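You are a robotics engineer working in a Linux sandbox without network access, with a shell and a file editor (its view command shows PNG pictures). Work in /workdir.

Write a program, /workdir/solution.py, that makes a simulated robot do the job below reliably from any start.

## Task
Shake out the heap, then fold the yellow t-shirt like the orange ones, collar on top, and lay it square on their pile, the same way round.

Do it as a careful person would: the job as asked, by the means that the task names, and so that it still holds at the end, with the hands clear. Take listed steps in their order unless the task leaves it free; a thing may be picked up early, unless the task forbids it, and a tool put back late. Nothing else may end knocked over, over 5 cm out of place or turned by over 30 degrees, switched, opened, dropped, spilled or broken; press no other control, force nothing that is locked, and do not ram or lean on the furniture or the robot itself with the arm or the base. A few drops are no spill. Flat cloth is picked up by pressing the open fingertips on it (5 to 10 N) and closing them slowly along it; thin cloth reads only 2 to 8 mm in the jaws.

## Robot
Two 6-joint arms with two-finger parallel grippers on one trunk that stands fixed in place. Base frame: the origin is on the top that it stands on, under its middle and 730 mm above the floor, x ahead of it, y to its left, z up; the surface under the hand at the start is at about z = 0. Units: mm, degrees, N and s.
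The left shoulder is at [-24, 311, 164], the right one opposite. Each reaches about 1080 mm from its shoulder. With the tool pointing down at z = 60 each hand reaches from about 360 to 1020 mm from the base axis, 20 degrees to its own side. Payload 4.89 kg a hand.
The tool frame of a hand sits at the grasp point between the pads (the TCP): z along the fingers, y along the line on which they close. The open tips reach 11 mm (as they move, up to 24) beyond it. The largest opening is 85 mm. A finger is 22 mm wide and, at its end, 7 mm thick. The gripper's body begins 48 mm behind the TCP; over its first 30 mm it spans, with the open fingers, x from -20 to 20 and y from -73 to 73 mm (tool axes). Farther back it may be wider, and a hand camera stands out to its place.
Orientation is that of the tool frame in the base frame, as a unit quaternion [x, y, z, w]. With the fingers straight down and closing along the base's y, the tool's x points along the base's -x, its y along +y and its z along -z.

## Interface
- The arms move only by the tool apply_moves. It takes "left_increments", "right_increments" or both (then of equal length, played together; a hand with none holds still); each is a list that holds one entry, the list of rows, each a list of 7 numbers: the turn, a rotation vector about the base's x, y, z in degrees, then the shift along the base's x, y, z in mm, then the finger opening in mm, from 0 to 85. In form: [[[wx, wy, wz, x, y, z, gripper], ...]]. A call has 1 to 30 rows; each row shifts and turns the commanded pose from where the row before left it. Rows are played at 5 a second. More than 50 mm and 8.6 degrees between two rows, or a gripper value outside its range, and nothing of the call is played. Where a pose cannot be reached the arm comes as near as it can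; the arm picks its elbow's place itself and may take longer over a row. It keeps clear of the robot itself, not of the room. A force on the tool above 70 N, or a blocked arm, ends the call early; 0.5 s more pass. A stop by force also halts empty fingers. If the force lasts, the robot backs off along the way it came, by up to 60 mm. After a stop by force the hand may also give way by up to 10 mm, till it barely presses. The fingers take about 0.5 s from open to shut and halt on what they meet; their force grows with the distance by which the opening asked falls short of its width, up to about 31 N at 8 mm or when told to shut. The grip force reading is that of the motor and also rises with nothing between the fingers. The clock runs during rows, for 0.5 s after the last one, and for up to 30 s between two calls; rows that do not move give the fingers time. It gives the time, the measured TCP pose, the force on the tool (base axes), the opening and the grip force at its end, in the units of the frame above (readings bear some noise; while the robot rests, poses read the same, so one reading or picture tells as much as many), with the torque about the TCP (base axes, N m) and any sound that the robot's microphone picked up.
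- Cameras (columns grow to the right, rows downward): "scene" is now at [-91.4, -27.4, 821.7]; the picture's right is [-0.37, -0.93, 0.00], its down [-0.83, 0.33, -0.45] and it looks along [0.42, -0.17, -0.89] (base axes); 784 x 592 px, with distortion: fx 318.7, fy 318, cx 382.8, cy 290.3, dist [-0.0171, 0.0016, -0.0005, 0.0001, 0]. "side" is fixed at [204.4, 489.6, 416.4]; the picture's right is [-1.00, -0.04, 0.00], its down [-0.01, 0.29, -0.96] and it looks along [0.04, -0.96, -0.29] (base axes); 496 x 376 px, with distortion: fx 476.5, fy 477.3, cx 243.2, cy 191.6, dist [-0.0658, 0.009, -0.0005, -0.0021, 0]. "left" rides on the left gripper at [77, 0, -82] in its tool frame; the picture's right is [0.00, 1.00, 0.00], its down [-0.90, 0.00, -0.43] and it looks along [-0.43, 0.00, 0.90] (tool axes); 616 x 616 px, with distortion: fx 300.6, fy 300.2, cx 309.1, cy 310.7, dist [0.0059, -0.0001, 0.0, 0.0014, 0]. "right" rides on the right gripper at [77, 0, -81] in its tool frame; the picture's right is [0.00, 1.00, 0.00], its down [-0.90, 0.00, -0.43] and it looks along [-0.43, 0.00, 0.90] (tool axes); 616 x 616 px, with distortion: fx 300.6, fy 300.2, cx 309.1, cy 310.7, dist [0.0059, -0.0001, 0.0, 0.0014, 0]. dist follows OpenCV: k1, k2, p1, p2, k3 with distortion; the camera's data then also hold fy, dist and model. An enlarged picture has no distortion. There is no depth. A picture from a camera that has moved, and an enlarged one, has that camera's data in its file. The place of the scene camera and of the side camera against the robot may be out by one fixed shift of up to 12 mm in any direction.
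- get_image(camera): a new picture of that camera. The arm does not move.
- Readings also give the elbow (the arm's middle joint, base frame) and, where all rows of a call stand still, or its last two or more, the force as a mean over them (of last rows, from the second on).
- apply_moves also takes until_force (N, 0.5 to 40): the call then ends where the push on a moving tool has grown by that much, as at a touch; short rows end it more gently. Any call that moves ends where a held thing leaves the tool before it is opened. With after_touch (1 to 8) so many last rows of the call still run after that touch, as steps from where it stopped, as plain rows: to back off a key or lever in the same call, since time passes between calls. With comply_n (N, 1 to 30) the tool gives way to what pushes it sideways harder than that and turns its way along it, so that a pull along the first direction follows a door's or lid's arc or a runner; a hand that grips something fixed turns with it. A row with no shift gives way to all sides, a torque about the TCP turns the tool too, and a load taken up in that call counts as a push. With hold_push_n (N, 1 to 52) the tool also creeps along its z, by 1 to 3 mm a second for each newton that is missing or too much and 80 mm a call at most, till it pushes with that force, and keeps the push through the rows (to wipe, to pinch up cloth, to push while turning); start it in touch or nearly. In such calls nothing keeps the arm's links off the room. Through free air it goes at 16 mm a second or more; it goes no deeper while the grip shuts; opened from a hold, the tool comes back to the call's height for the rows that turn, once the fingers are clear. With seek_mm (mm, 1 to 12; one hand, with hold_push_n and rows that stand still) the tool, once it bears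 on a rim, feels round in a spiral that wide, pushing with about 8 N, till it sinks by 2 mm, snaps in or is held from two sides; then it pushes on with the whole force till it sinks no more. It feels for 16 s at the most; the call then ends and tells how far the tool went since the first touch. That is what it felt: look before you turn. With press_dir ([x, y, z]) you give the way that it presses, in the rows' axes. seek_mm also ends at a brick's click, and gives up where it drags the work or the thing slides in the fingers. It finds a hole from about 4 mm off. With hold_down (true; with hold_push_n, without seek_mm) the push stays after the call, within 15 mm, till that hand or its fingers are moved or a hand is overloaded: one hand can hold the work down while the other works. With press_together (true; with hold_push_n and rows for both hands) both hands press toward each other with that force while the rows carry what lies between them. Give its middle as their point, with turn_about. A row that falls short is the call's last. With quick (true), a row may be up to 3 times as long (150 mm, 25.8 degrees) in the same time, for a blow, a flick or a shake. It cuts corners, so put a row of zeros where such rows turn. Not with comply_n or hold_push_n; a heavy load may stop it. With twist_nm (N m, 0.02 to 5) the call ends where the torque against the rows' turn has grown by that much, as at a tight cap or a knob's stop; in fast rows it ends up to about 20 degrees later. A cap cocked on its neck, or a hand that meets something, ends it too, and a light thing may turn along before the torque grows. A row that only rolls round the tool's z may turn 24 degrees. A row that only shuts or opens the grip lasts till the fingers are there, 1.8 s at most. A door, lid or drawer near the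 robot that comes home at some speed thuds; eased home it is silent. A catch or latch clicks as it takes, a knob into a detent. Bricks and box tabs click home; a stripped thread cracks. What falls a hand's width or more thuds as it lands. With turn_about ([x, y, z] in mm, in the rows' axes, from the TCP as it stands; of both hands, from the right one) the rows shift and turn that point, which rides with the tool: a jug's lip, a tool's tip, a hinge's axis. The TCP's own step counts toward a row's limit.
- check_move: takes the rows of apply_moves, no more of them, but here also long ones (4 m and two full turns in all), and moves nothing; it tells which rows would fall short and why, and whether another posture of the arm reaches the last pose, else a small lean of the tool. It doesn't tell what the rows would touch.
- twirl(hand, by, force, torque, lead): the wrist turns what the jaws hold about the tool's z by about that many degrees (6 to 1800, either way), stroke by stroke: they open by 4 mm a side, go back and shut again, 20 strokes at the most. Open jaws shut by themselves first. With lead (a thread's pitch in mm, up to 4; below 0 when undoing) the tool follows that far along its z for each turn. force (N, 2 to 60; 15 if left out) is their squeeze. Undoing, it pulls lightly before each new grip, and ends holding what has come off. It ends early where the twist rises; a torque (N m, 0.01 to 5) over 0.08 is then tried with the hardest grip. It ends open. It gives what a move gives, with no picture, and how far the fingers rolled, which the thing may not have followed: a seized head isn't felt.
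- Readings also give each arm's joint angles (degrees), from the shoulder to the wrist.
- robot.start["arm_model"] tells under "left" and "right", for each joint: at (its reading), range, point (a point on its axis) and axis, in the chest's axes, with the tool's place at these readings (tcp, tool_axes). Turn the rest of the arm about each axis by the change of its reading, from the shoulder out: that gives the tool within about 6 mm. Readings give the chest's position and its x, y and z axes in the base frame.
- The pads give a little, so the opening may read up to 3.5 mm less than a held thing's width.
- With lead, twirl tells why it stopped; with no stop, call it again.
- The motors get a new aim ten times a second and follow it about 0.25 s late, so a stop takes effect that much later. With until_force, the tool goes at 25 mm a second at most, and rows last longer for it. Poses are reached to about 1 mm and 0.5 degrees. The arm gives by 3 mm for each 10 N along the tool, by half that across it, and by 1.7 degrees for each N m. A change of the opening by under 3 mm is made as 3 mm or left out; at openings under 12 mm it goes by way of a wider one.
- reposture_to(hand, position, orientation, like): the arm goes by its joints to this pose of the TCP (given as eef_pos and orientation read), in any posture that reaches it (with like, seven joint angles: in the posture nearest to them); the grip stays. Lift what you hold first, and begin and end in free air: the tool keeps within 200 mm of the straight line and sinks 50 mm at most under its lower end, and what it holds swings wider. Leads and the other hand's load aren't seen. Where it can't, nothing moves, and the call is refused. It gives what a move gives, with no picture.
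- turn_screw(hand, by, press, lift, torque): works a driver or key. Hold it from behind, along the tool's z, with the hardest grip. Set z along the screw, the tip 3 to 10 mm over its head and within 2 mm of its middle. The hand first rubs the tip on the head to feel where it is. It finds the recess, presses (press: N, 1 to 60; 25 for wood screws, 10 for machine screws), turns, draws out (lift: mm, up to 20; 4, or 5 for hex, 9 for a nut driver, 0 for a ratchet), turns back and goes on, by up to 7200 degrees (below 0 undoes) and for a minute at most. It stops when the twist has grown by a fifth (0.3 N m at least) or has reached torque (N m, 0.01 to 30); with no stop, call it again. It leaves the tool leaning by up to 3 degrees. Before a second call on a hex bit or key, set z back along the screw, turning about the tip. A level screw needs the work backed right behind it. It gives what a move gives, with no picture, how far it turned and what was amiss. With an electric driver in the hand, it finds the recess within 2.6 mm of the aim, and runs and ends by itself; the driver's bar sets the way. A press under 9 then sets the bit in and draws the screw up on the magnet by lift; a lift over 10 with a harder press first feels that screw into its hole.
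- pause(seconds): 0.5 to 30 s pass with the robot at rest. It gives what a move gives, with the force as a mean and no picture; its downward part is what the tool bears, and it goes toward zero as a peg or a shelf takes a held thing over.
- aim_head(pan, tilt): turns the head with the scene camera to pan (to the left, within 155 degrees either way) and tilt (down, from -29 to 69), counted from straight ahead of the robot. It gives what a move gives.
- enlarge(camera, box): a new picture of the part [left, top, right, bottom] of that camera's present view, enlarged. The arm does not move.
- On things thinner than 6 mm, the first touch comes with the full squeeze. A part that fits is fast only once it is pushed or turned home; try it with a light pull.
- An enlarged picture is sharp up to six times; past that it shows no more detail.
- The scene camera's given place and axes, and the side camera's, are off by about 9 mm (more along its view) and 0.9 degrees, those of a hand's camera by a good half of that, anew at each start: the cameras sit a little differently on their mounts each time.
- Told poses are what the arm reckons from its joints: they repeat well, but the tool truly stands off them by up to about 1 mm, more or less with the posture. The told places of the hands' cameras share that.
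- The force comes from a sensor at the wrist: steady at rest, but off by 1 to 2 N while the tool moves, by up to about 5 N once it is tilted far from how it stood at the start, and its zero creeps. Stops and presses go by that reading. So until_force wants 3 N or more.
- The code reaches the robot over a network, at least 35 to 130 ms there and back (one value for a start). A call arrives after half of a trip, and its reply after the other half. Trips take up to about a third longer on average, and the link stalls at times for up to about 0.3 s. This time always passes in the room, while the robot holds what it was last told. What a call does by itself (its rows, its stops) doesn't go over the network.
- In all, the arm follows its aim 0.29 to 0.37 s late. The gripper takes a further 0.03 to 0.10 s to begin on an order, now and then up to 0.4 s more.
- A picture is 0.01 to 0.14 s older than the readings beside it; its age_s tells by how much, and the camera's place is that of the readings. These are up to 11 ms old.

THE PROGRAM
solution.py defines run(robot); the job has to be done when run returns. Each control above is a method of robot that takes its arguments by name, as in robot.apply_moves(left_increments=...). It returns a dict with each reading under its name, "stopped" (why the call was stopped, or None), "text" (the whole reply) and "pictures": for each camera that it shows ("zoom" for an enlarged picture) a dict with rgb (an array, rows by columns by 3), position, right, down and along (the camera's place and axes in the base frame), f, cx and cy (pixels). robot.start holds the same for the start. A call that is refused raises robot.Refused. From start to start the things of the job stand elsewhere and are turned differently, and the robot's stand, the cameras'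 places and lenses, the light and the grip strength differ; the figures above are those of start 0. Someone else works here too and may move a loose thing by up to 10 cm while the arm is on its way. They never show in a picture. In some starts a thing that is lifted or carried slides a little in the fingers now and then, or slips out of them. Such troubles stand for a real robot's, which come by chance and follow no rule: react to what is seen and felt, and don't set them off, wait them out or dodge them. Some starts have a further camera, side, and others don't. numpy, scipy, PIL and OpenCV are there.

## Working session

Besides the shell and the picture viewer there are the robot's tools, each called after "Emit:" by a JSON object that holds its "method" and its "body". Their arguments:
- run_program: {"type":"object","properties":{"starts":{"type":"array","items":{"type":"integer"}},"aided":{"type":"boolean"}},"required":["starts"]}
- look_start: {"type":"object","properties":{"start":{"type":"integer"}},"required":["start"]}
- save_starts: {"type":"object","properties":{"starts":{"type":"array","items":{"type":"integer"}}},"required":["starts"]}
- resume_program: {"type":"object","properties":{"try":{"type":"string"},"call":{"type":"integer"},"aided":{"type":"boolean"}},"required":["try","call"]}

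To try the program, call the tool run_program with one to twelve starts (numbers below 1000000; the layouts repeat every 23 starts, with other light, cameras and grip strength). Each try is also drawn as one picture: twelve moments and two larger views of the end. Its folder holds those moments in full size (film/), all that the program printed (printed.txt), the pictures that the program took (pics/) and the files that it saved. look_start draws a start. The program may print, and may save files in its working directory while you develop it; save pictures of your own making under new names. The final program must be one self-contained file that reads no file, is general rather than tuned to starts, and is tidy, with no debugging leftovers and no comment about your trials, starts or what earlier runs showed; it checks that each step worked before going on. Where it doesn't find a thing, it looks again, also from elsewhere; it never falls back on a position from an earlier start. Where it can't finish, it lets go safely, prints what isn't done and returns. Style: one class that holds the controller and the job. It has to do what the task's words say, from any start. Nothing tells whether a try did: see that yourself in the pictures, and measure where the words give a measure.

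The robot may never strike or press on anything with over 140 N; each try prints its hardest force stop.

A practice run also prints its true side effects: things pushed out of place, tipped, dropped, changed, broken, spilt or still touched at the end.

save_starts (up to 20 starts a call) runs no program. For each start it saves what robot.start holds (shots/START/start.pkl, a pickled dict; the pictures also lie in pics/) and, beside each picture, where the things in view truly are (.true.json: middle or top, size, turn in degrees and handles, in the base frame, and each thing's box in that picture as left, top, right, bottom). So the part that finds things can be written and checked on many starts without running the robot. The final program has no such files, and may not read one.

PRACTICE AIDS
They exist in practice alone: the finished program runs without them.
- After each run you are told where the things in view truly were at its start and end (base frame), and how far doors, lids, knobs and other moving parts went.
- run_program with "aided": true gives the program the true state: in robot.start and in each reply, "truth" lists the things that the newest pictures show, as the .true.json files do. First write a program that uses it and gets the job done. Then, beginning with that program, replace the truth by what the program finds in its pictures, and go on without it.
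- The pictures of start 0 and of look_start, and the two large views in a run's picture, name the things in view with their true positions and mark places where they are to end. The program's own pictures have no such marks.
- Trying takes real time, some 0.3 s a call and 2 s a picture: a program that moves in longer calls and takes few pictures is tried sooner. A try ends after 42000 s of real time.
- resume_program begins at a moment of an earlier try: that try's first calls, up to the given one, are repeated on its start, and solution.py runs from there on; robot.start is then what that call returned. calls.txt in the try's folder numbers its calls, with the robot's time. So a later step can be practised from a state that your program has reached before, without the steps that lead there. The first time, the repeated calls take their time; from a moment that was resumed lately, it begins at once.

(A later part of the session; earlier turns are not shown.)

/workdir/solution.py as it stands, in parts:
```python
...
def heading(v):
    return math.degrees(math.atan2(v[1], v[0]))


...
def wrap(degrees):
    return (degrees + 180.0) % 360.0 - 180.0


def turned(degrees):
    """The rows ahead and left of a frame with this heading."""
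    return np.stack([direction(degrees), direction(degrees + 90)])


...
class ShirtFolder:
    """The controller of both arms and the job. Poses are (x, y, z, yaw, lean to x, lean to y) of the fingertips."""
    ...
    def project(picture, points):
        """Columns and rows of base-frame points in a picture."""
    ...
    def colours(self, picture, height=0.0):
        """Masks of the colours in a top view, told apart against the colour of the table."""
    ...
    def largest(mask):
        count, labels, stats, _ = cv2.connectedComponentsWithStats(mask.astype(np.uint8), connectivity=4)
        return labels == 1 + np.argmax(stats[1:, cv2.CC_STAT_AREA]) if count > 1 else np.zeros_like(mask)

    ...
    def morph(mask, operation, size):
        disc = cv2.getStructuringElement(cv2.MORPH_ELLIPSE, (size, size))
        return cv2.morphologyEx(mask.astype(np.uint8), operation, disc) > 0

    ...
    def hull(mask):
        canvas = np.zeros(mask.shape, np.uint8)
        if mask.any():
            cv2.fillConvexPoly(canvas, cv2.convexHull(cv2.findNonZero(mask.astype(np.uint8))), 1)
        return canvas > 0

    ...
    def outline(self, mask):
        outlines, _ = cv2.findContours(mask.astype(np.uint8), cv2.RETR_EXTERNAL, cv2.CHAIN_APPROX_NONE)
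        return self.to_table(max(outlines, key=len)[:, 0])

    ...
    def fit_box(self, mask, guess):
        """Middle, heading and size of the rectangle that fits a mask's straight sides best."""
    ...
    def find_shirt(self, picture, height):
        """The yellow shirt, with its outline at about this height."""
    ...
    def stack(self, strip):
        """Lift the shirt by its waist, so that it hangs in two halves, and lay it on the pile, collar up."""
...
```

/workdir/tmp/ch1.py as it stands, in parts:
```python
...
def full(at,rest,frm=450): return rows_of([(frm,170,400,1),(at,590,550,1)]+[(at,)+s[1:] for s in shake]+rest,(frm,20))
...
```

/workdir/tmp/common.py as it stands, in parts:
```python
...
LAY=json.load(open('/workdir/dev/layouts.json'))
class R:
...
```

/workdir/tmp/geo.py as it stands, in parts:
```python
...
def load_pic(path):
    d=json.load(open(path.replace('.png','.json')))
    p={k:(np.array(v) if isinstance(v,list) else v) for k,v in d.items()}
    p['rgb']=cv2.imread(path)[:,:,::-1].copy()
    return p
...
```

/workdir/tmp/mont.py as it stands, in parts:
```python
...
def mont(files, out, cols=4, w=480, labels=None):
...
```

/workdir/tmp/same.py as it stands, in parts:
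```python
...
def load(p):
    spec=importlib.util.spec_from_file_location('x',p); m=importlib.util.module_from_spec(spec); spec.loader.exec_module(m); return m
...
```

View /workdir/runs/027_start125715/film.png

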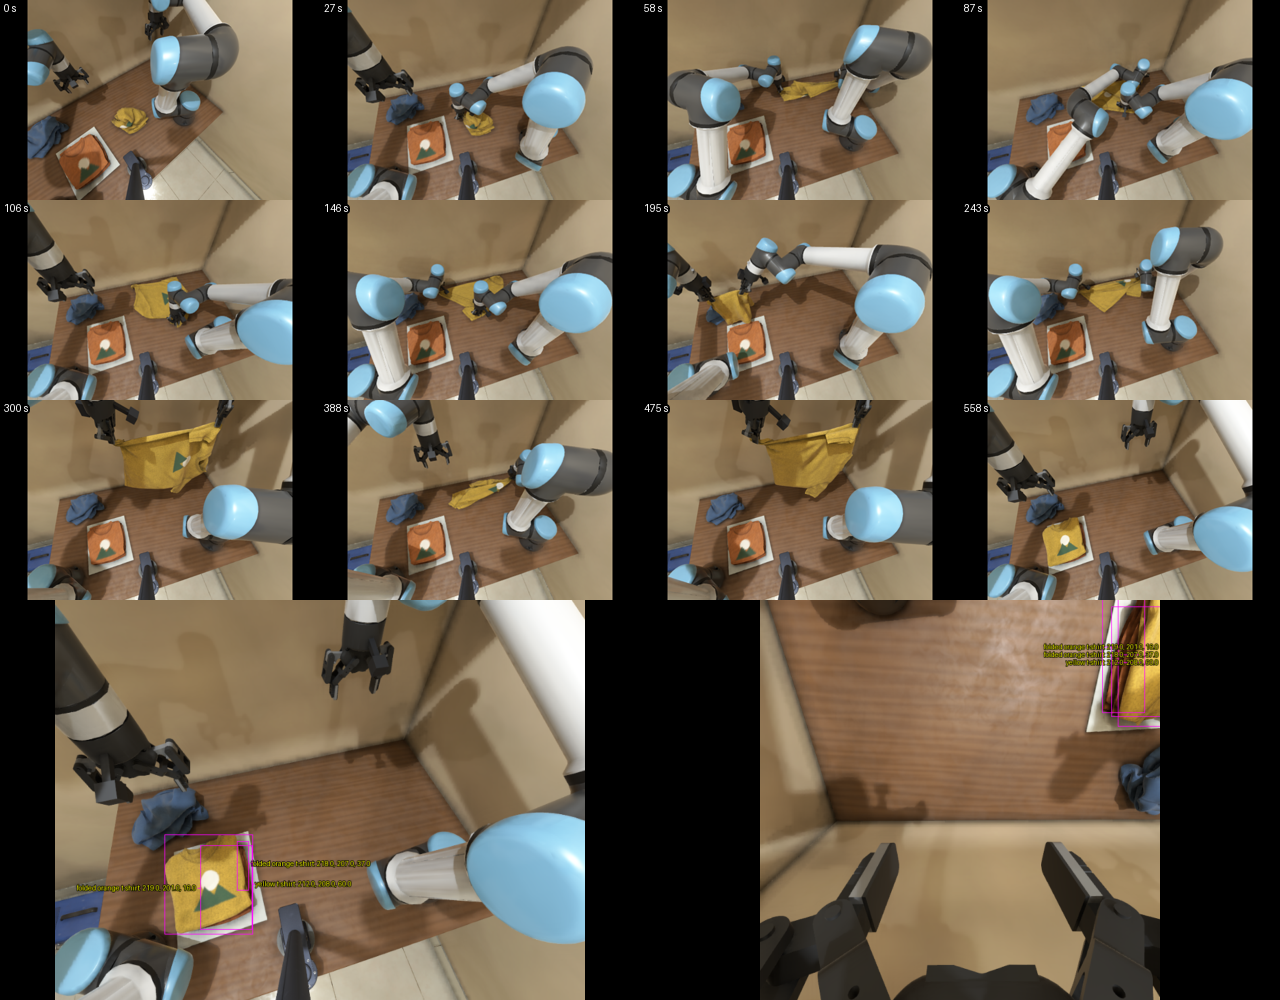

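```bash
cd /workdir; sed -n 1084,1206p solution.py; ls runs/027_start125715/pics | grep png | tail -40 | tr '\n' ' '; grep -n "def fit_box" -A26 solution.py; cat tmp/common.py | head -40
```

```text
        self.stage = LOOSE
        waist, line, span = self.hand_line()
        path, tilts = self.way_to_pile(waist, line, span + 3, length), {h: grasps[h].tilts[0] for h in HANDS}
        self.carry(path[:-3], tilts)
        self.carry(path[-3:], tilts)
        self.stage = PACKET
        self.pat()

    def pat(self):
        """Let go of the fold at the waist and pat it down where it was held and at its ends."""
        middle, angle, _ = self.pile
        routes = {}
        for hand in HANDS:
            pose, routes[hand] = self.pose(hand), self.withdrawal(hand)
            lean, low = pose[4:6], PACKET + 2 + 14 * math.sin(math.radians(np.linalg.norm(pose[4:6])))
            for place in (pose[:2] - 8 * direction(angle), middle + [-100, SIDE[hand] * 80] @ turned(angle)):
                routes[hand] += [stop(place, PACKET + 45, grip=14, wish=lean), stop(z=low, wish=lean, speed=150),
                                 stop(wish=lean), stop(z=PACKET + 45, wish=lean)]
        with contextlib.suppress(NoWay):
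            self.move(**routes)

    def check_pile(self):
        """Look at the shirt on the pile from above; raise what is wrong with it."""
        def finder(picture):
            return self.find_shirt(picture, PACKET), self.colours(picture, PILE_TOP)["orange"]

        self.go_and_look()
        middle, angle, size = self.pile
        shirt, orange = self.search(finder, "left")
        body = self.largest(self.morph(shirt.mask, cv2.MORPH_OPEN, 11))     # without the shirt's gleam on the arm
        shirt = shirt._replace(mask=self.largest(shirt.mask & self.morph(body, cv2.MORPH_DILATE, 7)))
        local = (self.outline(shirt.mask) - middle) @ turned(angle).T
        beyond = np.stack([-local.min(0), local.max(0)]) - size / 2 - PILE_RIM
        uncovered = self.morph(orange & ~self.morph(body, cv2.MORPH_DILATE, 27), cv2.MORPH_OPEN, 5)
        box = self.measure(shirt, angle)
        off, collar, jutting = (19, 14, [18, 13]) if self.state["clock"] < SPARE_TIME else (24, 22, [20, 16])
        if max(np.abs(beyond).max(), np.abs(beyond.sum(0)).max()) > off or uncovered.sum() > 250:
            raise Trouble("the shirt does not lie square on the pile")
        if box is None or box.collar > collar or (box.jutting > jutting).any():
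            raise Trouble("the shirt on the pile is not folded neatly")

    # ---------------------------------------------------------------- the job

    def set_down(self):
        """Bring whatever the hands still hold down to the table."""
        held = [h for h in HANDS if self.holds(h) and self.pose(h)[2] > 120]
        if len(held) == 2:
            middle, line, span = self.hand_line()
            place = np.array([self.wall_x - 130, self.wall_y + 410])
            self.carry([Bar(middle, line, span - 10, 350), Bar(place - [130, 0], 90.0, span - 10, 350),
                        Bar(place, 90.0, span - 10, 30)])
        elif held:
            hand, other = held[0], OTHER[held[0]]
            self.move(**{other: self.withdrawal(other) + [self.aside(other)]})
            self.move(**{hand: [stop(z=520), stop((self.wall_x - 170, self.wall_y + 620)),
                                stop((self.wall_x - 150, self.wall_y + 380), 40)]})

    def next_step(self):
        """Look at the shirt and do what it needs next; tell whether it has been laid on the pile."""
        self.go_and_look()
        if self.stage == LOOSE:
            with contextlib.suppress(Trouble):
                self.keep_pile(self.photograph("left"))
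        shirt = self.search(lambda picture: self.find_shirt(picture, self.stage), "right", "left")
        self.repeats += 1
        strip = self.measure(shirt, -90.0) if self.stage == STRIP and self.repeats < 3 else None
        if strip and self.is_neat(strip):
            self.stack(strip)
            return True
        self.stage = LOOSE
        if strip and strip.size[0] > 400:
            self.unfold(shirt.mask, strip)
            return False
        match = self.match_pattern(shirt)
        hold = self.side_hold(shirt, match) if match and match["score"] > 380 else None
        if hold is None or self.repeats > (5 if hold.on_line else 3):
            self.repeats = 0
            self.shake_out(shirt.mask, match)
            return False
        origin, axes = match["frame"]
        face_up = (np.linalg.norm(self.map_xy[shirt.motif] - origin - 325 * axes[1], axis=1) < 90).sum() > 25
        self.pinch(hold.grasps)
        if hold.on_line:
            self.fold_sides(hold.way)
            self.repeats = 0
        else:
            self.spread(self.work_y(), 560, lambda: self.way_for_face_up(hold.way if face_up else -hold.way))
        return False

    def work(self):
        """Do the job; tell what is not done, if anything."""
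        undone = "the time has run out"
        while self.state["clock"] < TIME_LIMIT and self.setbacks < MOST_SETBACKS:
            stacked = False
            try:
                if self.pile is None:
                    self.survey()
                stacked = self.next_step()
                if stacked:
                    self.check_pile()
                    return None
            except Trouble as trouble:
                undone = str(trouble)
                self.setbacks += 1
                if stacked and self.state["clock"] > REDO_TIME:
                    break
                print(f"Going on from a fresh look: {trouble}.")
                with contextlib.suppress(Trouble):
                    self.set_down()
        return undone

    def run(self):
        """Do the job; if it is not done in the end, let go, take the hands clear and say so."""
        undone = self.work()
        if undone:
            if self.pile:
                with contextlib.suppress(Trouble):
                    self.go_and_look()
            print(f"Not done: the yellow t-shirt does not lie neatly folded on the pile ({undone}).")


def run(robot):
    ShirtFolder(robot).run()
066_left.png 076_left.png 077_right.png 084_scene.png 087_left.png 088_right.png 099_right.png 100_left.png 109_left.png 112_right.png 113_left.png 121_left.png 131_left.png 132_right.png 138_left.png 147_left.png 148_right.png 155_scene.png 158_left.png 159_right.png 168_right.png 169_left.png 179_left.png 181_right.png 182_left.png 190_left.png 200_left.png 201_right.png 207_left.png 216_left.png 217_right.png 223_scene.png 226_left.png 227_right.png 233_scene.png 236_left.png 237_right.png 246_right.png 247_left.png 256_left.png 556:    def fit_box(self, mask, guess):
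557-        """Middle, heading and size of the rectangle that fits a mask's straight sides best."""
558-        edge = self.outline(mask)
559-        best = None
560-        for angle in guess + np.arange(-15, 15.1, 0.5):
561-            frame = turned(angle)
562-            local = edge @ frame.T
563-            low, high = np.percentile(local, [2, 98], axis=0)
564-            middle, sides, error = (low + high) / 2, np.zeros((2, 2)), 0.0
565-            for axis in (0, 1):
566-                straight = np.abs(local[:, 1 - axis] - middle[1 - axis]) < 0.4 * (high - low)[1 - axis]
567-                for end, half in enumerate((local[:, axis] < middle[axis], local[:, axis] >= middle[axis])):
568-                    values = np.append(local[straight & half, axis], (low, high)[end][axis])
569-                    sides[end, axis] = np.median(values)
570-                    error += np.abs(values - sides[end, axis]).mean()
571-            if best is None or error < best[0]:
572-                best = error, sides.mean(0) @ frame, float(wrap(angle)), sides[1] - sides[0]
573-        return best[1:]
574-
575-    def find_other_heap(self, picture):
576-        """Note the heap of blue washing as a thing to keep clear of."""
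577-        blue = self.colours(picture, 20.0)["blue"] & (self.map_xy[..., 1] < self.wall_y + 1200)
578-        blue = self.largest(self.morph(blue, cv2.MORPH_OPEN, 7))
579-        if blue.sum() * MAP_STEP ** 2 > 8000:
580-            middle, radius = cv2.minEnclosingCircle(self.outline(blue).astype(np.float32))
581-            self.obstacles["other heap"] = (np.array(middle), 0.9 * radius, 125.0)
582-
import sys,importlib.util,json,pickle,glob,re,numpy as np,cv2
sys.path[:0]=['/workdir/dev','/workdir/tmp']
from geo import *; from mont import mont; from looks import events
spec=importlib.util.spec_from_file_location('sol','/workdir/tmp/sol.py'); m=importlib.util.module_from_spec(spec); spec.loader.exec_module(m)
LAY=json.load(open('/workdir/dev/layouts.json'))
class R:
    def __init__(s,k): s.start=pickle.load(open(f'/workdir/shots/{k if k<26 else k%23}/start.pkl','rb'))
def folder(k):
    f=m.ShirtFolder(R(k)); f.note=lambda *a:None; f.wall_x,f.wall_y=LAY[str(k%23)]['wall']
    for a,b in vars(m.Logged).items():
        if isinstance(b,(int,float)): setattr(f,a,b)
    return f
def pic(e):
    p=load_pic(e['file']); p['last_row']=455; return p
def showmap(f,im,xr,yr):
    (c0,r0),(c1,r1)=f.to_map([[xr[1],yr[1]],[xr[0],yr[0]]]).astype(int); return im[max(r0,0):r1,max(c0,0):c1]
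```

```bash
cd /workdir; grep -n "def shake_out" -A60 solution.py | head -150; grep -n "def find_pile" -A45 solution.py
```

```text
870:    def shake_out(self, mask, match):
871-        """Shake the shirt by one tip after another till it hangs full length, then lay it out by both ends.
872-
873-        From a sleeve the opposite hem corner hangs lowest, and the other way round.
874-        """
875-        grasp = self.choose_tip(mask, match)
876-        if grasp.place[1] > self.pose("left")[1] - 200:
877-            self.move(left=[self.aside("left")])
878-        for enough in (480, 475, 460, 445, 430, 420):
879-            self.pinch({"right": grasp}, clearance=150.0)
880-            tip, out, length = self.shake_and_string_out()
881-            grasp = self.corner_grasp(tip, out)
882-            if length > enough:
883-                break
884-            self.move(right=self.withdrawal("right"), left=[self.aside("left")])
885-        else:
886-            raise Trouble("the shirt stays tangled")
887-        self.pinch({"left": grasp})
888-        self.spread(min(self.wall_y + 500, self.pile[0][1] - 310), 440, lambda: 1)
889-
890-    def spread(self, y, height, choose_way):
891-        """Shake the shirt between both hands, swing it out and lay it down away from the robot (1) or toward it."""
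892-        near, far = self.work_x()
893-        span = self.hang(np.array([near + 130, y]), height)
894-        way = choose_way()
895-        first, last = (near, far)[::way]
896-        path = [(first + 130 * way, height, 100, 1)]
897-        path += [(first + 130 * way, height - dip, 700, 1) for dip in (90, 90, 0, 0)]
898-        path += [(first, min(height, 530), 700, 2), (first + 10 * way, min(far - near + 10, height - 160), 750, 2),
899-                 (last - 50 * way, 70, 420, 1), (last, 20, 250, 1)]
900-        self.carry([Bar(np.array([x, y]), 90.0, span, z, speed, rows) for x, z, speed, rows in path])
901-
902-    def way_for_face_up(self, guess):
903-        """The way to lay down a shirt that hangs by one side: away from the robot if the motif's hills face it."""
904-        picture = self.call("get_image", camera="scene")["pictures"]["scene"]
905-        right, left = self.pose("right")[:3], self.pose("left")[:3]
906-        along, down = np.meshgrid(np.arange(0.1, 0.6, 0.01), np.arange(100.0, 340.0, 4.0))
907-        u, v = self.project(picture, right + along[..., None] * (left - right) - down[..., None] * [0, 0, 1])
908-        logs = np.log(cv2.remap(picture["rgb"].astype(np.float32), u, v, cv2.INTER_LINEAR) + 6)
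909-        red, blue = logs[..., 0] - logs[..., 1], logs[..., 1] - logs[..., 2]
910-        yellow = blue > 0.5
911-        if yellow.mean() < 0.7:
912-            return guess
913-        return 1 if ((red < np.median(red[yellow]) - 0.25) & (blue > 0.1)).mean() > 0.004 else -1
914-
915-    # ---------------------------------------------------------------- folding
916-
917-    def fold_plan(self):
918-        """How far from the shirt's middle line the hands take hold, and how wide they fold it at the shoulders."""
919-        width = float(np.clip(self.pile[2][1] + 14, 212, 215))
920-        return width / 2 - 6, width
921-
922-    def work_x(self):
923-        """The nearest and the farthest place where the hands can lay the shirt down."""
924-        return max(self.wall_x - 420, 205), self.wall_x - 55
925-
926-    def work_y(self):
927-        """The middle of a shirt that lies across before the robot, with its hem just clear of the pile."""
928-        x, y = self.pile[0]
929-        return max(y - 215 - math.sqrt(185 ** 2 - np.clip(self.work_x()[0] - x, 0, 145) ** 2), self.wall_y + 320)
930-
540:    def find_pile(self, picture):
541-        """Middle, heading of the collar end and size (length, width) of the top orange shirt."""
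542-        colours = self.colours(picture, PILE_TOP - 9)
543-        lit = self.largest(self.morph(colours["orange"], cv2.MORPH_OPEN, 7))
544-        near = cv2.distanceTransform((~lit).astype(np.uint8), cv2.DIST_L2, 5) < 220 / MAP_STEP
545-        pile = self.largest(lit | self.morph(colours["reddish"], cv2.MORPH_OPEN, 3) & near)
546-        pile |= self.morph(self.hull(pile), cv2.MORPH_ERODE, 5)
547-        inside = self.morph(pile, cv2.MORPH_ERODE, 21)
548-        sun, hills = colours["white"] & inside, colours["green"] & inside
549-        hidden = self.morph(pile, cv2.MORPH_DILATE, 5) & ~colours["known"]
550-        if pile.sum() * MAP_STEP ** 2 < 25000 or min(sun.sum(), hills.sum()) < 50 or hidden.sum() > 30:
551-            raise Trouble("the pile is not in full view")
552-        collar = heading(self.map_xy[sun].mean(0) - self.map_xy[hills].mean(0))
553-        middle, angle, size = self.fit_box(pile, collar)
554-        return middle + PILE_SHIFT * direction(angle + 90), angle + PILE_SKEW, size
555-
556-    def fit_box(self, mask, guess):
557-        """Middle, heading and size of the rectangle that fits a mask's straight sides best."""
558-        edge = self.outline(mask)
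559-        best = None
560-        for angle in guess + np.arange(-15, 15.1, 0.5):
561-            frame = turned(angle)
562-            local = edge @ frame.T
563-            low, high = np.percentile(local, [2, 98], axis=0)
564-            middle, sides, error = (low + high) / 2, np.zeros((2, 2)), 0.0
565-            for axis in (0, 1):
566-                straight = np.abs(local[:, 1 - axis] - middle[1 - axis]) < 0.4 * (high - low)[1 - axis]
567-                for end, half in enumerate((local[:, axis] < middle[axis], local[:, axis] >= middle[axis])):
568-                    values = np.append(local[straight & half, axis], (low, high)[end][axis])
569-                    sides[end, axis] = np.median(values)
570-                    error += np.abs(values - sides[end, axis]).mean()
571-            if best is None or error < best[0]:
572-                best = error, sides.mean(0) @ frame, float(wrap(angle)), sides[1] - sides[0]
573-        return best[1:]
574-
575-    def find_other_heap(self, picture):
576-        """Note the heap of blue washing as a thing to keep clear of."""
577-        blue = self.colours(picture, 20.0)["blue"] & (self.map_xy[..., 1] < self.wall_y + 1200)
578-        blue = self.largest(self.morph(blue, cv2.MORPH_OPEN, 7))
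579-        if blue.sum() * MAP_STEP ** 2 > 8000:
580-            middle, radius = cv2.minEnclosingCircle(self.outline(blue).astype(np.float32))
581-            self.obstacles["other heap"] = (np.array(middle), 0.9 * radius, 125.0)
582-
583-    # ---------------------------------------------------------------- the shirt's pattern
584-
585-    @staticmethod
```

```bash
cd /workdir/tmp; cat > j27.py <<'E'
from common import *
T=json.load(open('/workdir/tmp/truth027.json')); ims=[];lab=[]
for s,(px,py,yaw,*_) in T.items():
    d=f'/workdir/runs/027_start{s}'; k=int(s)
    f=m.ShirtFolder(R(k)); f.wall_x,f.wall_y=LAY[str(k%23)]['wall']
    files=[x for x in sorted(glob.glob(d+'/pics/*_left.png')) if '/000_' not in x]
    P=[load_pic(x) for x in files[:6]]; c,a=np.array([px,py],float),yaw+90.
    yaws=[m.heading(p['right'])-90 for p in P]; i=[j for j in range(len(P)-1) if abs(abs(m.wrap(yaws[j]-yaws[j+1]))-180)<15][0]
    out=[]
    for p in P[i:i+2]:
        p['last_row']=455; col=f.colours(p,40.)
        lit=f.largest(f.morph(col['orange'],cv2.MORPH_OPEN,3)); pile=lit|f.morph(f.hull(lit),cv2.MORPH_ERODE,25)
        mid,ang,size=f.fit_box(pile,a); L=(f.outline(pile)-mid)@m.turned(ang).T
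        out.append(np.round(np.abs(L).max(0)-size/2).astype(int).tolist())
    p=load_pic(files[-1]); p['last_row']=455; sh=f.find_shirt(p,66.); body=f.largest(f.morph(sh.mask,cv2.MORPH_OPEN,11)); mask=f.largest(sh.mask&f.morph(body,cv2.MORPH_DILATE,7))
    mid,ang,size=f.fit_box(mask,a); L=(f.outline(mask)-mid)@m.turned(ang).T; j=np.abs(L[:,0]).argmax()
    print(s,'orange jut',out,'| yellow farthest point (along, across)',np.round(L[j]).astype(int),'half size',np.round(size/2).astype(int))
    if s in('93172','128631','112917','195941'):
        for q,Z,n in((P[i],40.,'orange'),(p,66.,'yellow')):
            S=0.7; u,v=np.meshgrid(np.arange(165,-165,-S),np.arange(165,-165,-S),indexing='ij')
            x,y=f.project(q,np.dstack([c+np.stack([u,v],-1)@m.turned(a),np.full(u.shape,Z)])); ims.append(cv2.remap(q['rgb'],x,y,cv2.INTER_CUBIC)[:,:,::-1].copy()); lab.append(s+' '+n)
mont(ims,'/workdir/tmp/m1.png',4,440,lab)
ims=[];lab=[]
for x in sorted(glob.glob('/workdir/runs/027_start125715/pics/*.png')):
    n=int(x.split('/')[-1][:3])
    if 100<=n<=109 or 179<=n<=201: ims.append(cv2.imread(x)); lab.append(x.split('/')[-1])
mont(ims,'/workdir/tmp/m2.png',4,440,lab)
E
python3 j27.py; grep -n "def shake_and_string_out" -A32 ../solution.py; ls ../runs/027_start125715 ../runs/027_start125715/film
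```

```text
93172 orange jut [[36, 42], [25, 7]] | yellow farthest point (along, across) [131  54] half size [116 109]
195941 orange jut [[22, 14], [29, 47]] | yellow farthest point (along, across) [132  44] half size [119 105]
114867 orange jut [[20, 14], [24, 8]] | yellow farthest point (along, across) [128  51] half size [114 109]
128631 orange jut [[43, 10], [32, 16]] | yellow farthest point (along, across) [132 -57] half size [116 105]
125715 orange jut [[49, 11], [39, 27]] | yellow farthest point (along, across) [129 -59] half size [117 102]
205126 orange jut [[24, 10], [31, 8]] | yellow farthest point (along, across) [126 -54] half size [115  97]
200508 orange jut [[42, 9], [41, 5]] | yellow farthest point (along, across) [130 -50] half size [116 102]
126346 orange jut [[39, 10], [36, 6]] | yellow farthest point (along, across) [129 -51] half size [117 104]
138404 orange jut [[18, 9], [25, 39]] | yellow farthest point (along, across) [126  63] half size [114  94]
166321 orange jut [[45, 12], [38, 20]] | yellow farthest point (along, across) [131 -52] half size [119 107]
112917 orange jut [[32, 12], [24, 9]] | yellow farthest point (along, across) [134 -58] half size [118 104]
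137234 orange jut [[37, 9], [35, 4]] | yellow farthest point (along, across) [128  46] half size [118 104]
851:    def shake_and_string_out(self):
852-        """Shake the shirt in the right hand and draw it out in a line; return its far tip, way out and length."""
853-        lane, end = self.wall_x - 135, self.wall_y + 120
854-        route = [stop(z=480 if self.over_pile(self.pose("right")[:2]) else 170),
855-                 stop((lane - 60, end + 490), 590, speed=550)]
856-        route += [stop(z=z, speed=700) for z in (590, 480, 480, 590, 590, 480, 480, 590)]
857-        swing = (625, 585, 250, 3), (625, 585, 250, 2), (485, 390, 650, 2), (0, 30, 450, 1)     # lands at full length
858-        route += [stop((lane, end + ahead), z, speed=speed, rows=rows) for ahead, z, speed, rows in swing]
859-        watch = stop((self.wall_x - 230, end + 500), 400, 0, grip=85, speed=600)
860-        self.move(right=route, left=[self.aside("left")] * (len(route) - 1) + [watch])
861-        self.check_hold("right")
862-        mask = self.shirt_mask(self.colours(self.photograph("left"), 6.0))
863-        here = self.pose("right")[:2]
864-        tips = self.find_tips(mask)
865-        if not tips:
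866-            raise Trouble("no corner of the shirt sticks out")
867-        tip, out, _ = max(tips, key=lambda found: np.linalg.norm(found[0] - here))
868-        return tip, out, np.linalg.norm(tip - here)
869-
870-    def shake_out(self, mask, match):
871-        """Shake the shirt by one tip after another till it hangs full length, then lay it out by both ends.
872-
873-        From a sleeve the opposite hem corner hangs lowest, and the other way round.
874-        """
875-        grasp = self.choose_tip(mask, match)
876-        if grasp.place[1] > self.pose("left")[1] - 200:
877-            self.move(left=[self.aside("left")])
878-        for enough in (480, 475, 460, 445, 430, 420):
879-            self.pinch({"right": grasp}, clearance=150.0)
880-            tip, out, length = self.shake_and_string_out()
881-            grasp = self.corner_grasp(tip, out)
882-            if length > enough:
883-                break
../runs/027_start125715:
calls.txt
film
film.png
pics
printed.txt
solution.py

../runs/027_start125715/film:
00_0s.png
01_27s.png
02_58s.png
03_87s.png
04_106s.png
05_146s.png
06_195s.png
07_243s.png
08_300s.png
09_388s.png
10_475s.png
11_558s.png
```

View /workdir/tmp/m1.png

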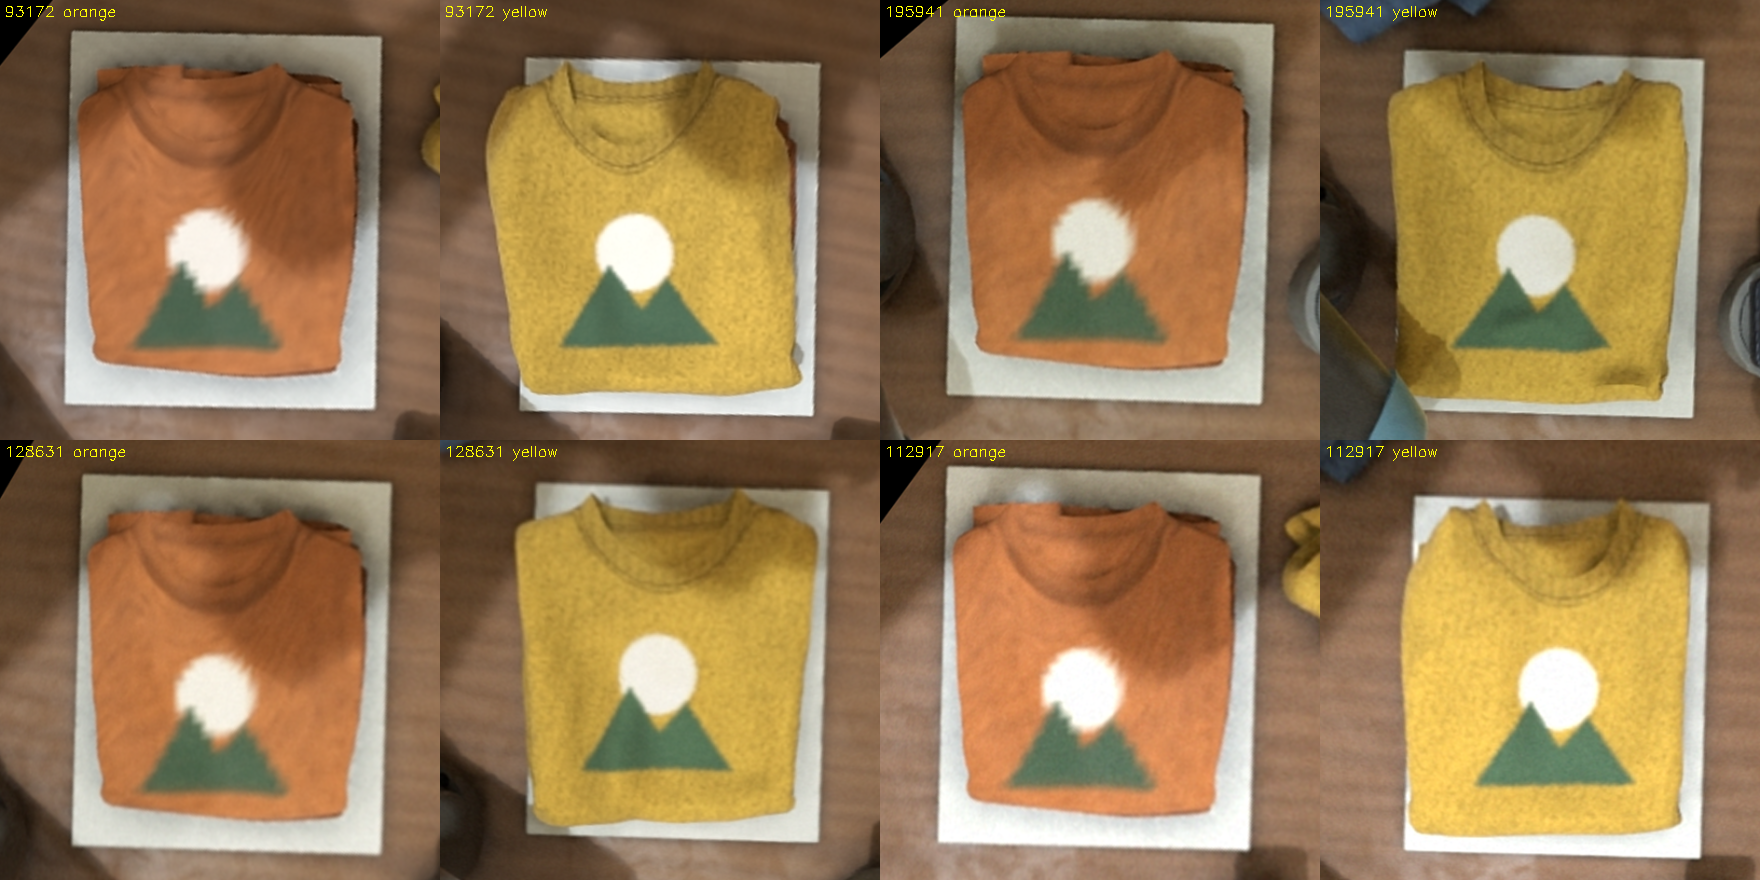

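View /workdir/tmp/m2.png

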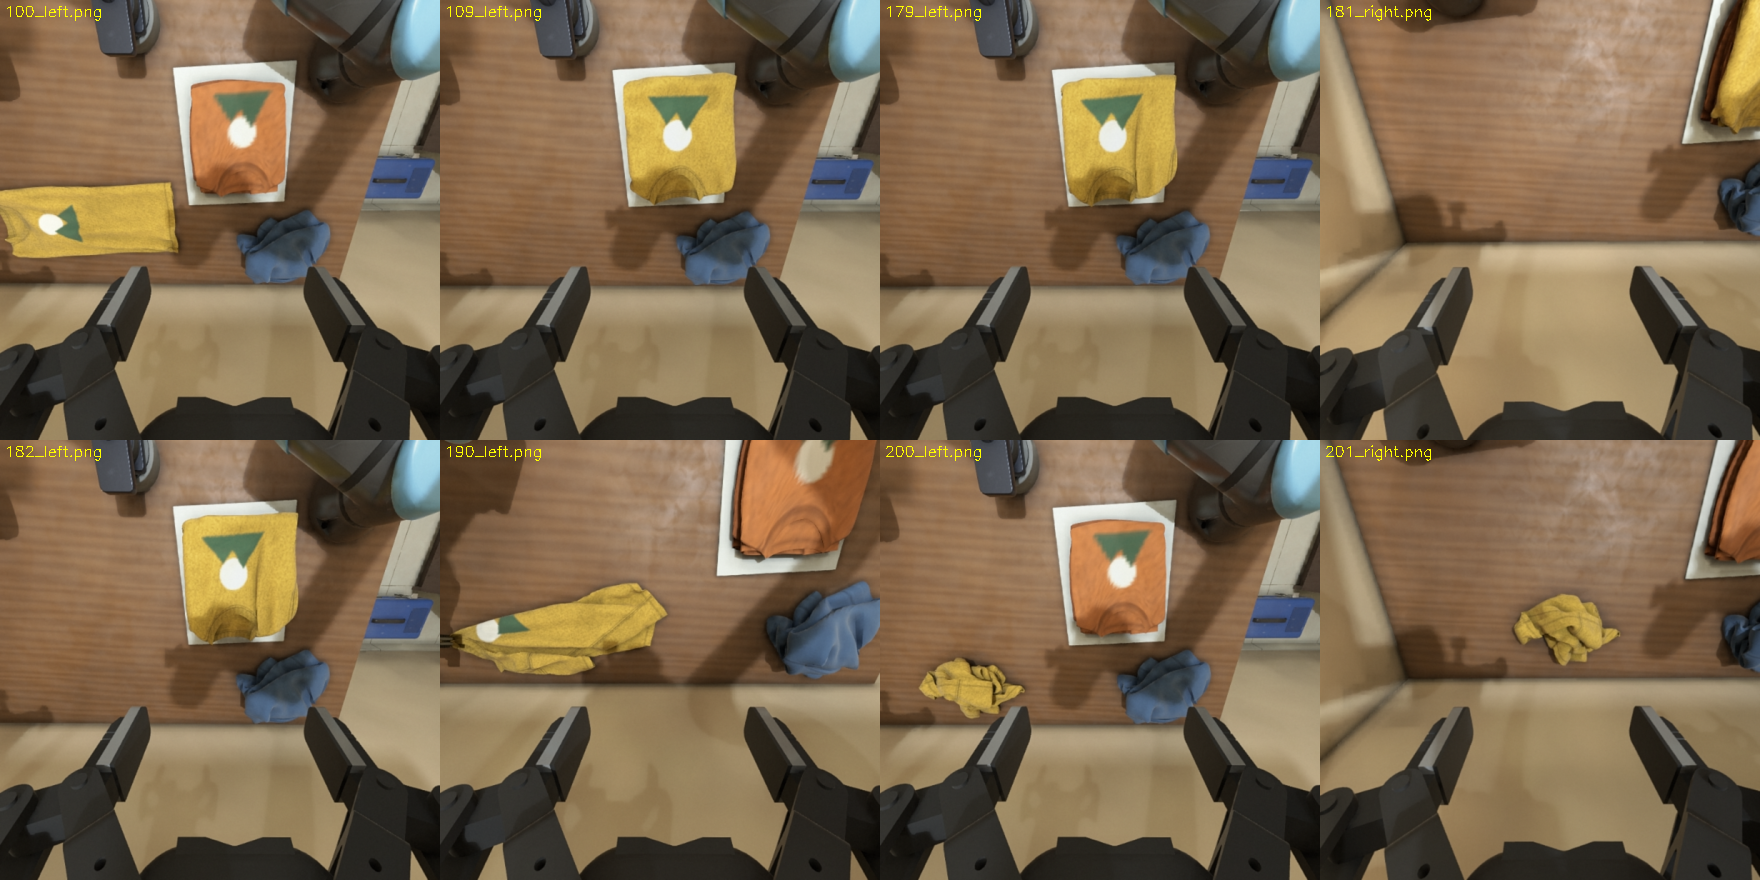

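```bash
cd /workdir; ls runs/027_start93172/pics | head -8; ls runs/027_start93172/pics | grep -c true; python3 - <<'E'
import json,glob
for f in sorted(glob.glob('shots/0/pics/*.true.json'))[:1]+sorted(glob.glob('shots/12/pics/*scene*.true.json')):
    print(f); print(json.dumps(json.load(open(f)))[:2200])
E
sed -n 1,70p solution.py
```

```text
000_left.json
000_left.png
000_right.json
000_right.png
000_scene.json
000_scene.png
000_side.json
000_side.png
0
shots/0/pics/000_left.true.json
{"time_s": 0.0, "things": [{"name": "yellow t-shirt", "centre": [283.0, -137.0, 35.0], "corners": [[183.0, -109.0, 6.0], [218.0, -234.0, 10.0], [368.0, -175.0, 10.0], [351.0, -28.0, 4.0]], "top_z": 128.0, "own_corners": [[288.0, -56.0, 2.0], [306.0, -132.0, 1.0], [185.0, -153.0, 1.0], [356.0, -76.0, 3.0]], "lies_open": 0.17, "neck": [230.0, -228.0, 2.0], "box": [94, 20, 288, 220]}, {"name": "folded orange t-shirt", "centre": [248.0, 127.0, 37.0], "size": [215.0, 244.0, 21.0], "yaw": -88.0, "tilt": 0, "foot_top_z": [27.0, 47.0], "box": [326, -4, 534, 217]}, {"name": "folded orange t-shirt", "centre": [246.0, 119.0, 16.0], "size": [215.0, 244.0, 21.0], "yaw": -90.0, "tilt": 0, "foot_top_z": [4.0, 28.0], "box": [320, -2, 340, 200]}, {"name": "laundry board", "centre": [247.0, 120.0, 3.0], "size": [250.0, 300.0, 6.0], "yaw": -89.0, "tilt": 0, "foot_top_z": [0.0, 6.0], "box": [300, -4, 539, 236]}]}
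shots/12/pics/000_scene.true.json
{"time_s": 0.0, "things": [{"name": "yellow t-shirt", "centre": [283.0, -137.0, 35.0], "corners": [[183.0, -109.0, 6.0], [218.0, -234.0, 10.0], [368.0, -175.0, 10.0], [351.0, -28.0, 4.0]], "top_z": 128.0, "own_corners": [[288.0, -56.0, 2.0], [306.0, -132.0, 1.0], [185.0, -153.0, 1.0], [356.0, -76.0, 3.0]], "lies_open": 0.17, "neck": [230.0, -228.0, 2.0], "box": [358, 252, 448, 329]}]}
"""Shake out the yellow t-shirt, fold it like the orange ones and lay it on their pile.

Each step begins with a look from above and does what the shirt needs next:
  1. A heap is shaken by one tip after another and laid out by two opposite ends.
  2. A shirt that lies partly open is taken by one side, shaken and laid down face up.
  3. A shirt that lies face up is taken on one fold line and laid down with both sides folded under.
  4. That strip is lifted by its waist, so that it folds in half, and laid on the pile.
A fold that does not measure up is opened and made again.
"""
import contextlib
import itertools
import math
from collections import namedtuple

import cv2
import numpy as np
from scipy import ndimage
from scipy.spatial.transform import Rotation

HANDS = ("left", "right")
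SIDE = {"left": 1, "right": -1}
OTHER = {"left": "right", "right": "left"}
DOWN = np.diag([-1.0, 1.0, -1.0])   # tool axes with the fingers down, closing along y
ROW_TIME = 0.2
OPENING = 40.0                      # of the fingers for a pinch, mm
TIP = 24.0                          # shut fingertips beyond the TCP, mm

# Arm dimensions, mm.
UPPER_ARM, FOREARM, WRIST_SIDE, WRIST_AHEAD, WRIST_TO_TCP = 425.0, 392.0, 134.0, 100.0, 242.0
ROLL = 158.0                        # the last joint is kept within so many degrees of its middle

# Top view of the table: base-frame place of its first pixel, mm per pixel, size.
MAP_X, MAP_Y, MAP_STEP, MAP_SHAPE = 760.0, 620.0, 2.0, (480, 720)

# The flat shirt, mm: across from its middle line and along from the hem. Half of the outline and its corners.
PATTERN = np.array([(0, 0), (168, 0), (175, 286), (216, 266), (279, 352), (220, 400), (156, 436),
                    (74, 468), (60, 481), (0, 471)], float)
CORNERS = {"hem": (PATTERN[1], (0.7, -0.7)), "sleeve": (PATTERN[4], (1.0, 0.1))}     # place and way out
SUN, SUN_RADIUS = 340.0, 30.0       # the white disc of the motif, on the middle line
COLLAR, LENGTH = PATTERN[8]         # a tip of the collar
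UPPER_SLEEVE = 195.0                # from the middle line to where a side is held for laying the shirt out
INSET = 18.0                        # a pinch lies this far inside a corner
HEM, REACH = PATTERN[1, 0], PATTERN[:, 0].max()    # from the middle line to a hem corner and to a sleeve's tip
PLEAT, WAIST_PLEAT = 18.0, 28.0     # this much cloth stands up between the fingers; in the wide pinch at the waist

TAPER = 13.0                        # the hem end is folded this much narrower, so that it stays under the shoulders
WAIST_INSET = 35.0                  # the pinches at the waist lie this far inside the folded sides
INWARD = 19.0                       # the hands lean inward by so many degrees while the halves hang, lest they flare

PILE_TOP = 47.0
PILE_RIM = 10.0                     # the pile's rounded edges reach this far beyond the box that is fitted
PILE_SKEW, PILE_SHIFT = 2.5, 3.0    # the top shirt's middle line is turned and shifted to the left from that box
LOOSE, STRIP, PACKET = 4.0, 9.0, PILE_TOP + 13      # the stages of the shirt, by the height of its outline
SPARE_TIME = 430.0                  # s; till then even a near miss on the pile is taken off and folded again
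REDO_TIME = 620.0                   # after this, a shirt on the pile is left there
TIME_LIMIT = 800.0
MOST_SETBACKS = 15

# Where to pinch, the yaws that the hand may have there (the best first), the way out to the cloth's edge,
# the hand's turn to come and the tilts it may have.
Grasp = namedtuple("Grasp", "place yaws out turn tilts", defaults=(np.zeros(2), 0.0, range(-50, 51, 10)))
# Both hands level: the middle and the heading of the line from the right one to the left one, its length and height;
# the speed and least number of rows on the way there; how much the hands should lean inward and forward.
Bar = namedtuple("Bar", "middle line span z speed rows inward forward", defaults=(400.0, 1, 0.0, 0.0))
# Masks of the shirt and of its motif in the top view, and the place of the motif's sun if all of it shows.
Shirt = namedtuple("Shirt", "mask motif sun")
# A shoulder in the right hand and the hem in the left; whether on the fold line; toward which x the sleeve will hang.
Hold = namedtuple("Hold", "grasps on_line way")
# The box round a folded shirt, with the heading of its collar end; what juts out of its ends and sides;
# how far the collar is from its middle line.
```

```bash
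cd /workdir; grep -l -i "corners\|true" runs/*/printed.txt | tail -30; grep -h -i "true\|corners" runs/02[345]_*/printed.txt | cut -c1-260 | tail -50
```

```text
runs/004_start0/printed.txt
runs/005_start0/printed.txt
runs/005_start10/printed.txt
runs/005_start12/printed.txt
runs/005_start14/printed.txt
runs/005_start15/printed.txt
runs/005_start2/printed.txt
runs/005_start3/printed.txt
runs/005_start5/printed.txt
runs/005_start6/printed.txt
runs/005_start7/printed.txt
runs/005_start8/printed.txt
runs/005_start9/printed.txt
runs/010_start0/printed.txt
runs/010_start10/printed.txt
runs/010_start14/printed.txt
runs/010_start2/printed.txt
runs/010_start20/printed.txt
runs/010_start5/printed.txt
```

```bash
cd /workdir; ls runs/025_start70; ls runs/025_start70/pics | tail -12; for f in runs/025_start70/*.txt runs/025_start70/*.log runs/025_start70/*.jsonl; do [ -f $f ] && { echo == $f; tail -4 $f | cut -c1-900; }; done; ls -t tmp/*.py | head -20
```

```text
calls.txt
film
film.png
log.txt
pics
printed.txt
solution.py
123_scene.json
123_scene.png
126_left.json
126_left.png
127_right.json
127_right.png
133_left.json
133_left.png
141_left.json
141_left.png
148_left.json
148_left.png
== runs/025_start70/calls.txt
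120 281.4 s apply_moves
121 283.6 s apply_moves
122 286.1 s apply_moves
123 292.1 s apply_moves
== runs/025_start70/log.txt
#122 t=286.1 real=32 apply_moves [8] {'hold_push_n': 7.0}  
      right [399, -151, 3, 56, 0, 0] F [2.2, -0.2, 7.1] gap 11.2
#123 t=292.1 real=51 apply_moves [2] {}  
      right [398, -152, 11, 56, 0, 0] F [0.2, 0.3, -0.1] gap 2.8
== runs/025_start70/printed.txt
cap 292.1
tmp/j27.py
tmp/sol.py
tmp/solm.py
tmp/s26.py
tmp/v25.py
tmp/t26.py
tmp/e26.py
tmp/u25.py
tmp/dbg.py
tmp/s25.py
tmp/c24.py
tmp/h24.py
tmp/gapwho.py
tmp/lay.py
tmp/t21.py
tmp/w24.py
tmp/l24.py
tmp/p24.py
tmp/a24.py
tmp/seqr.py
```

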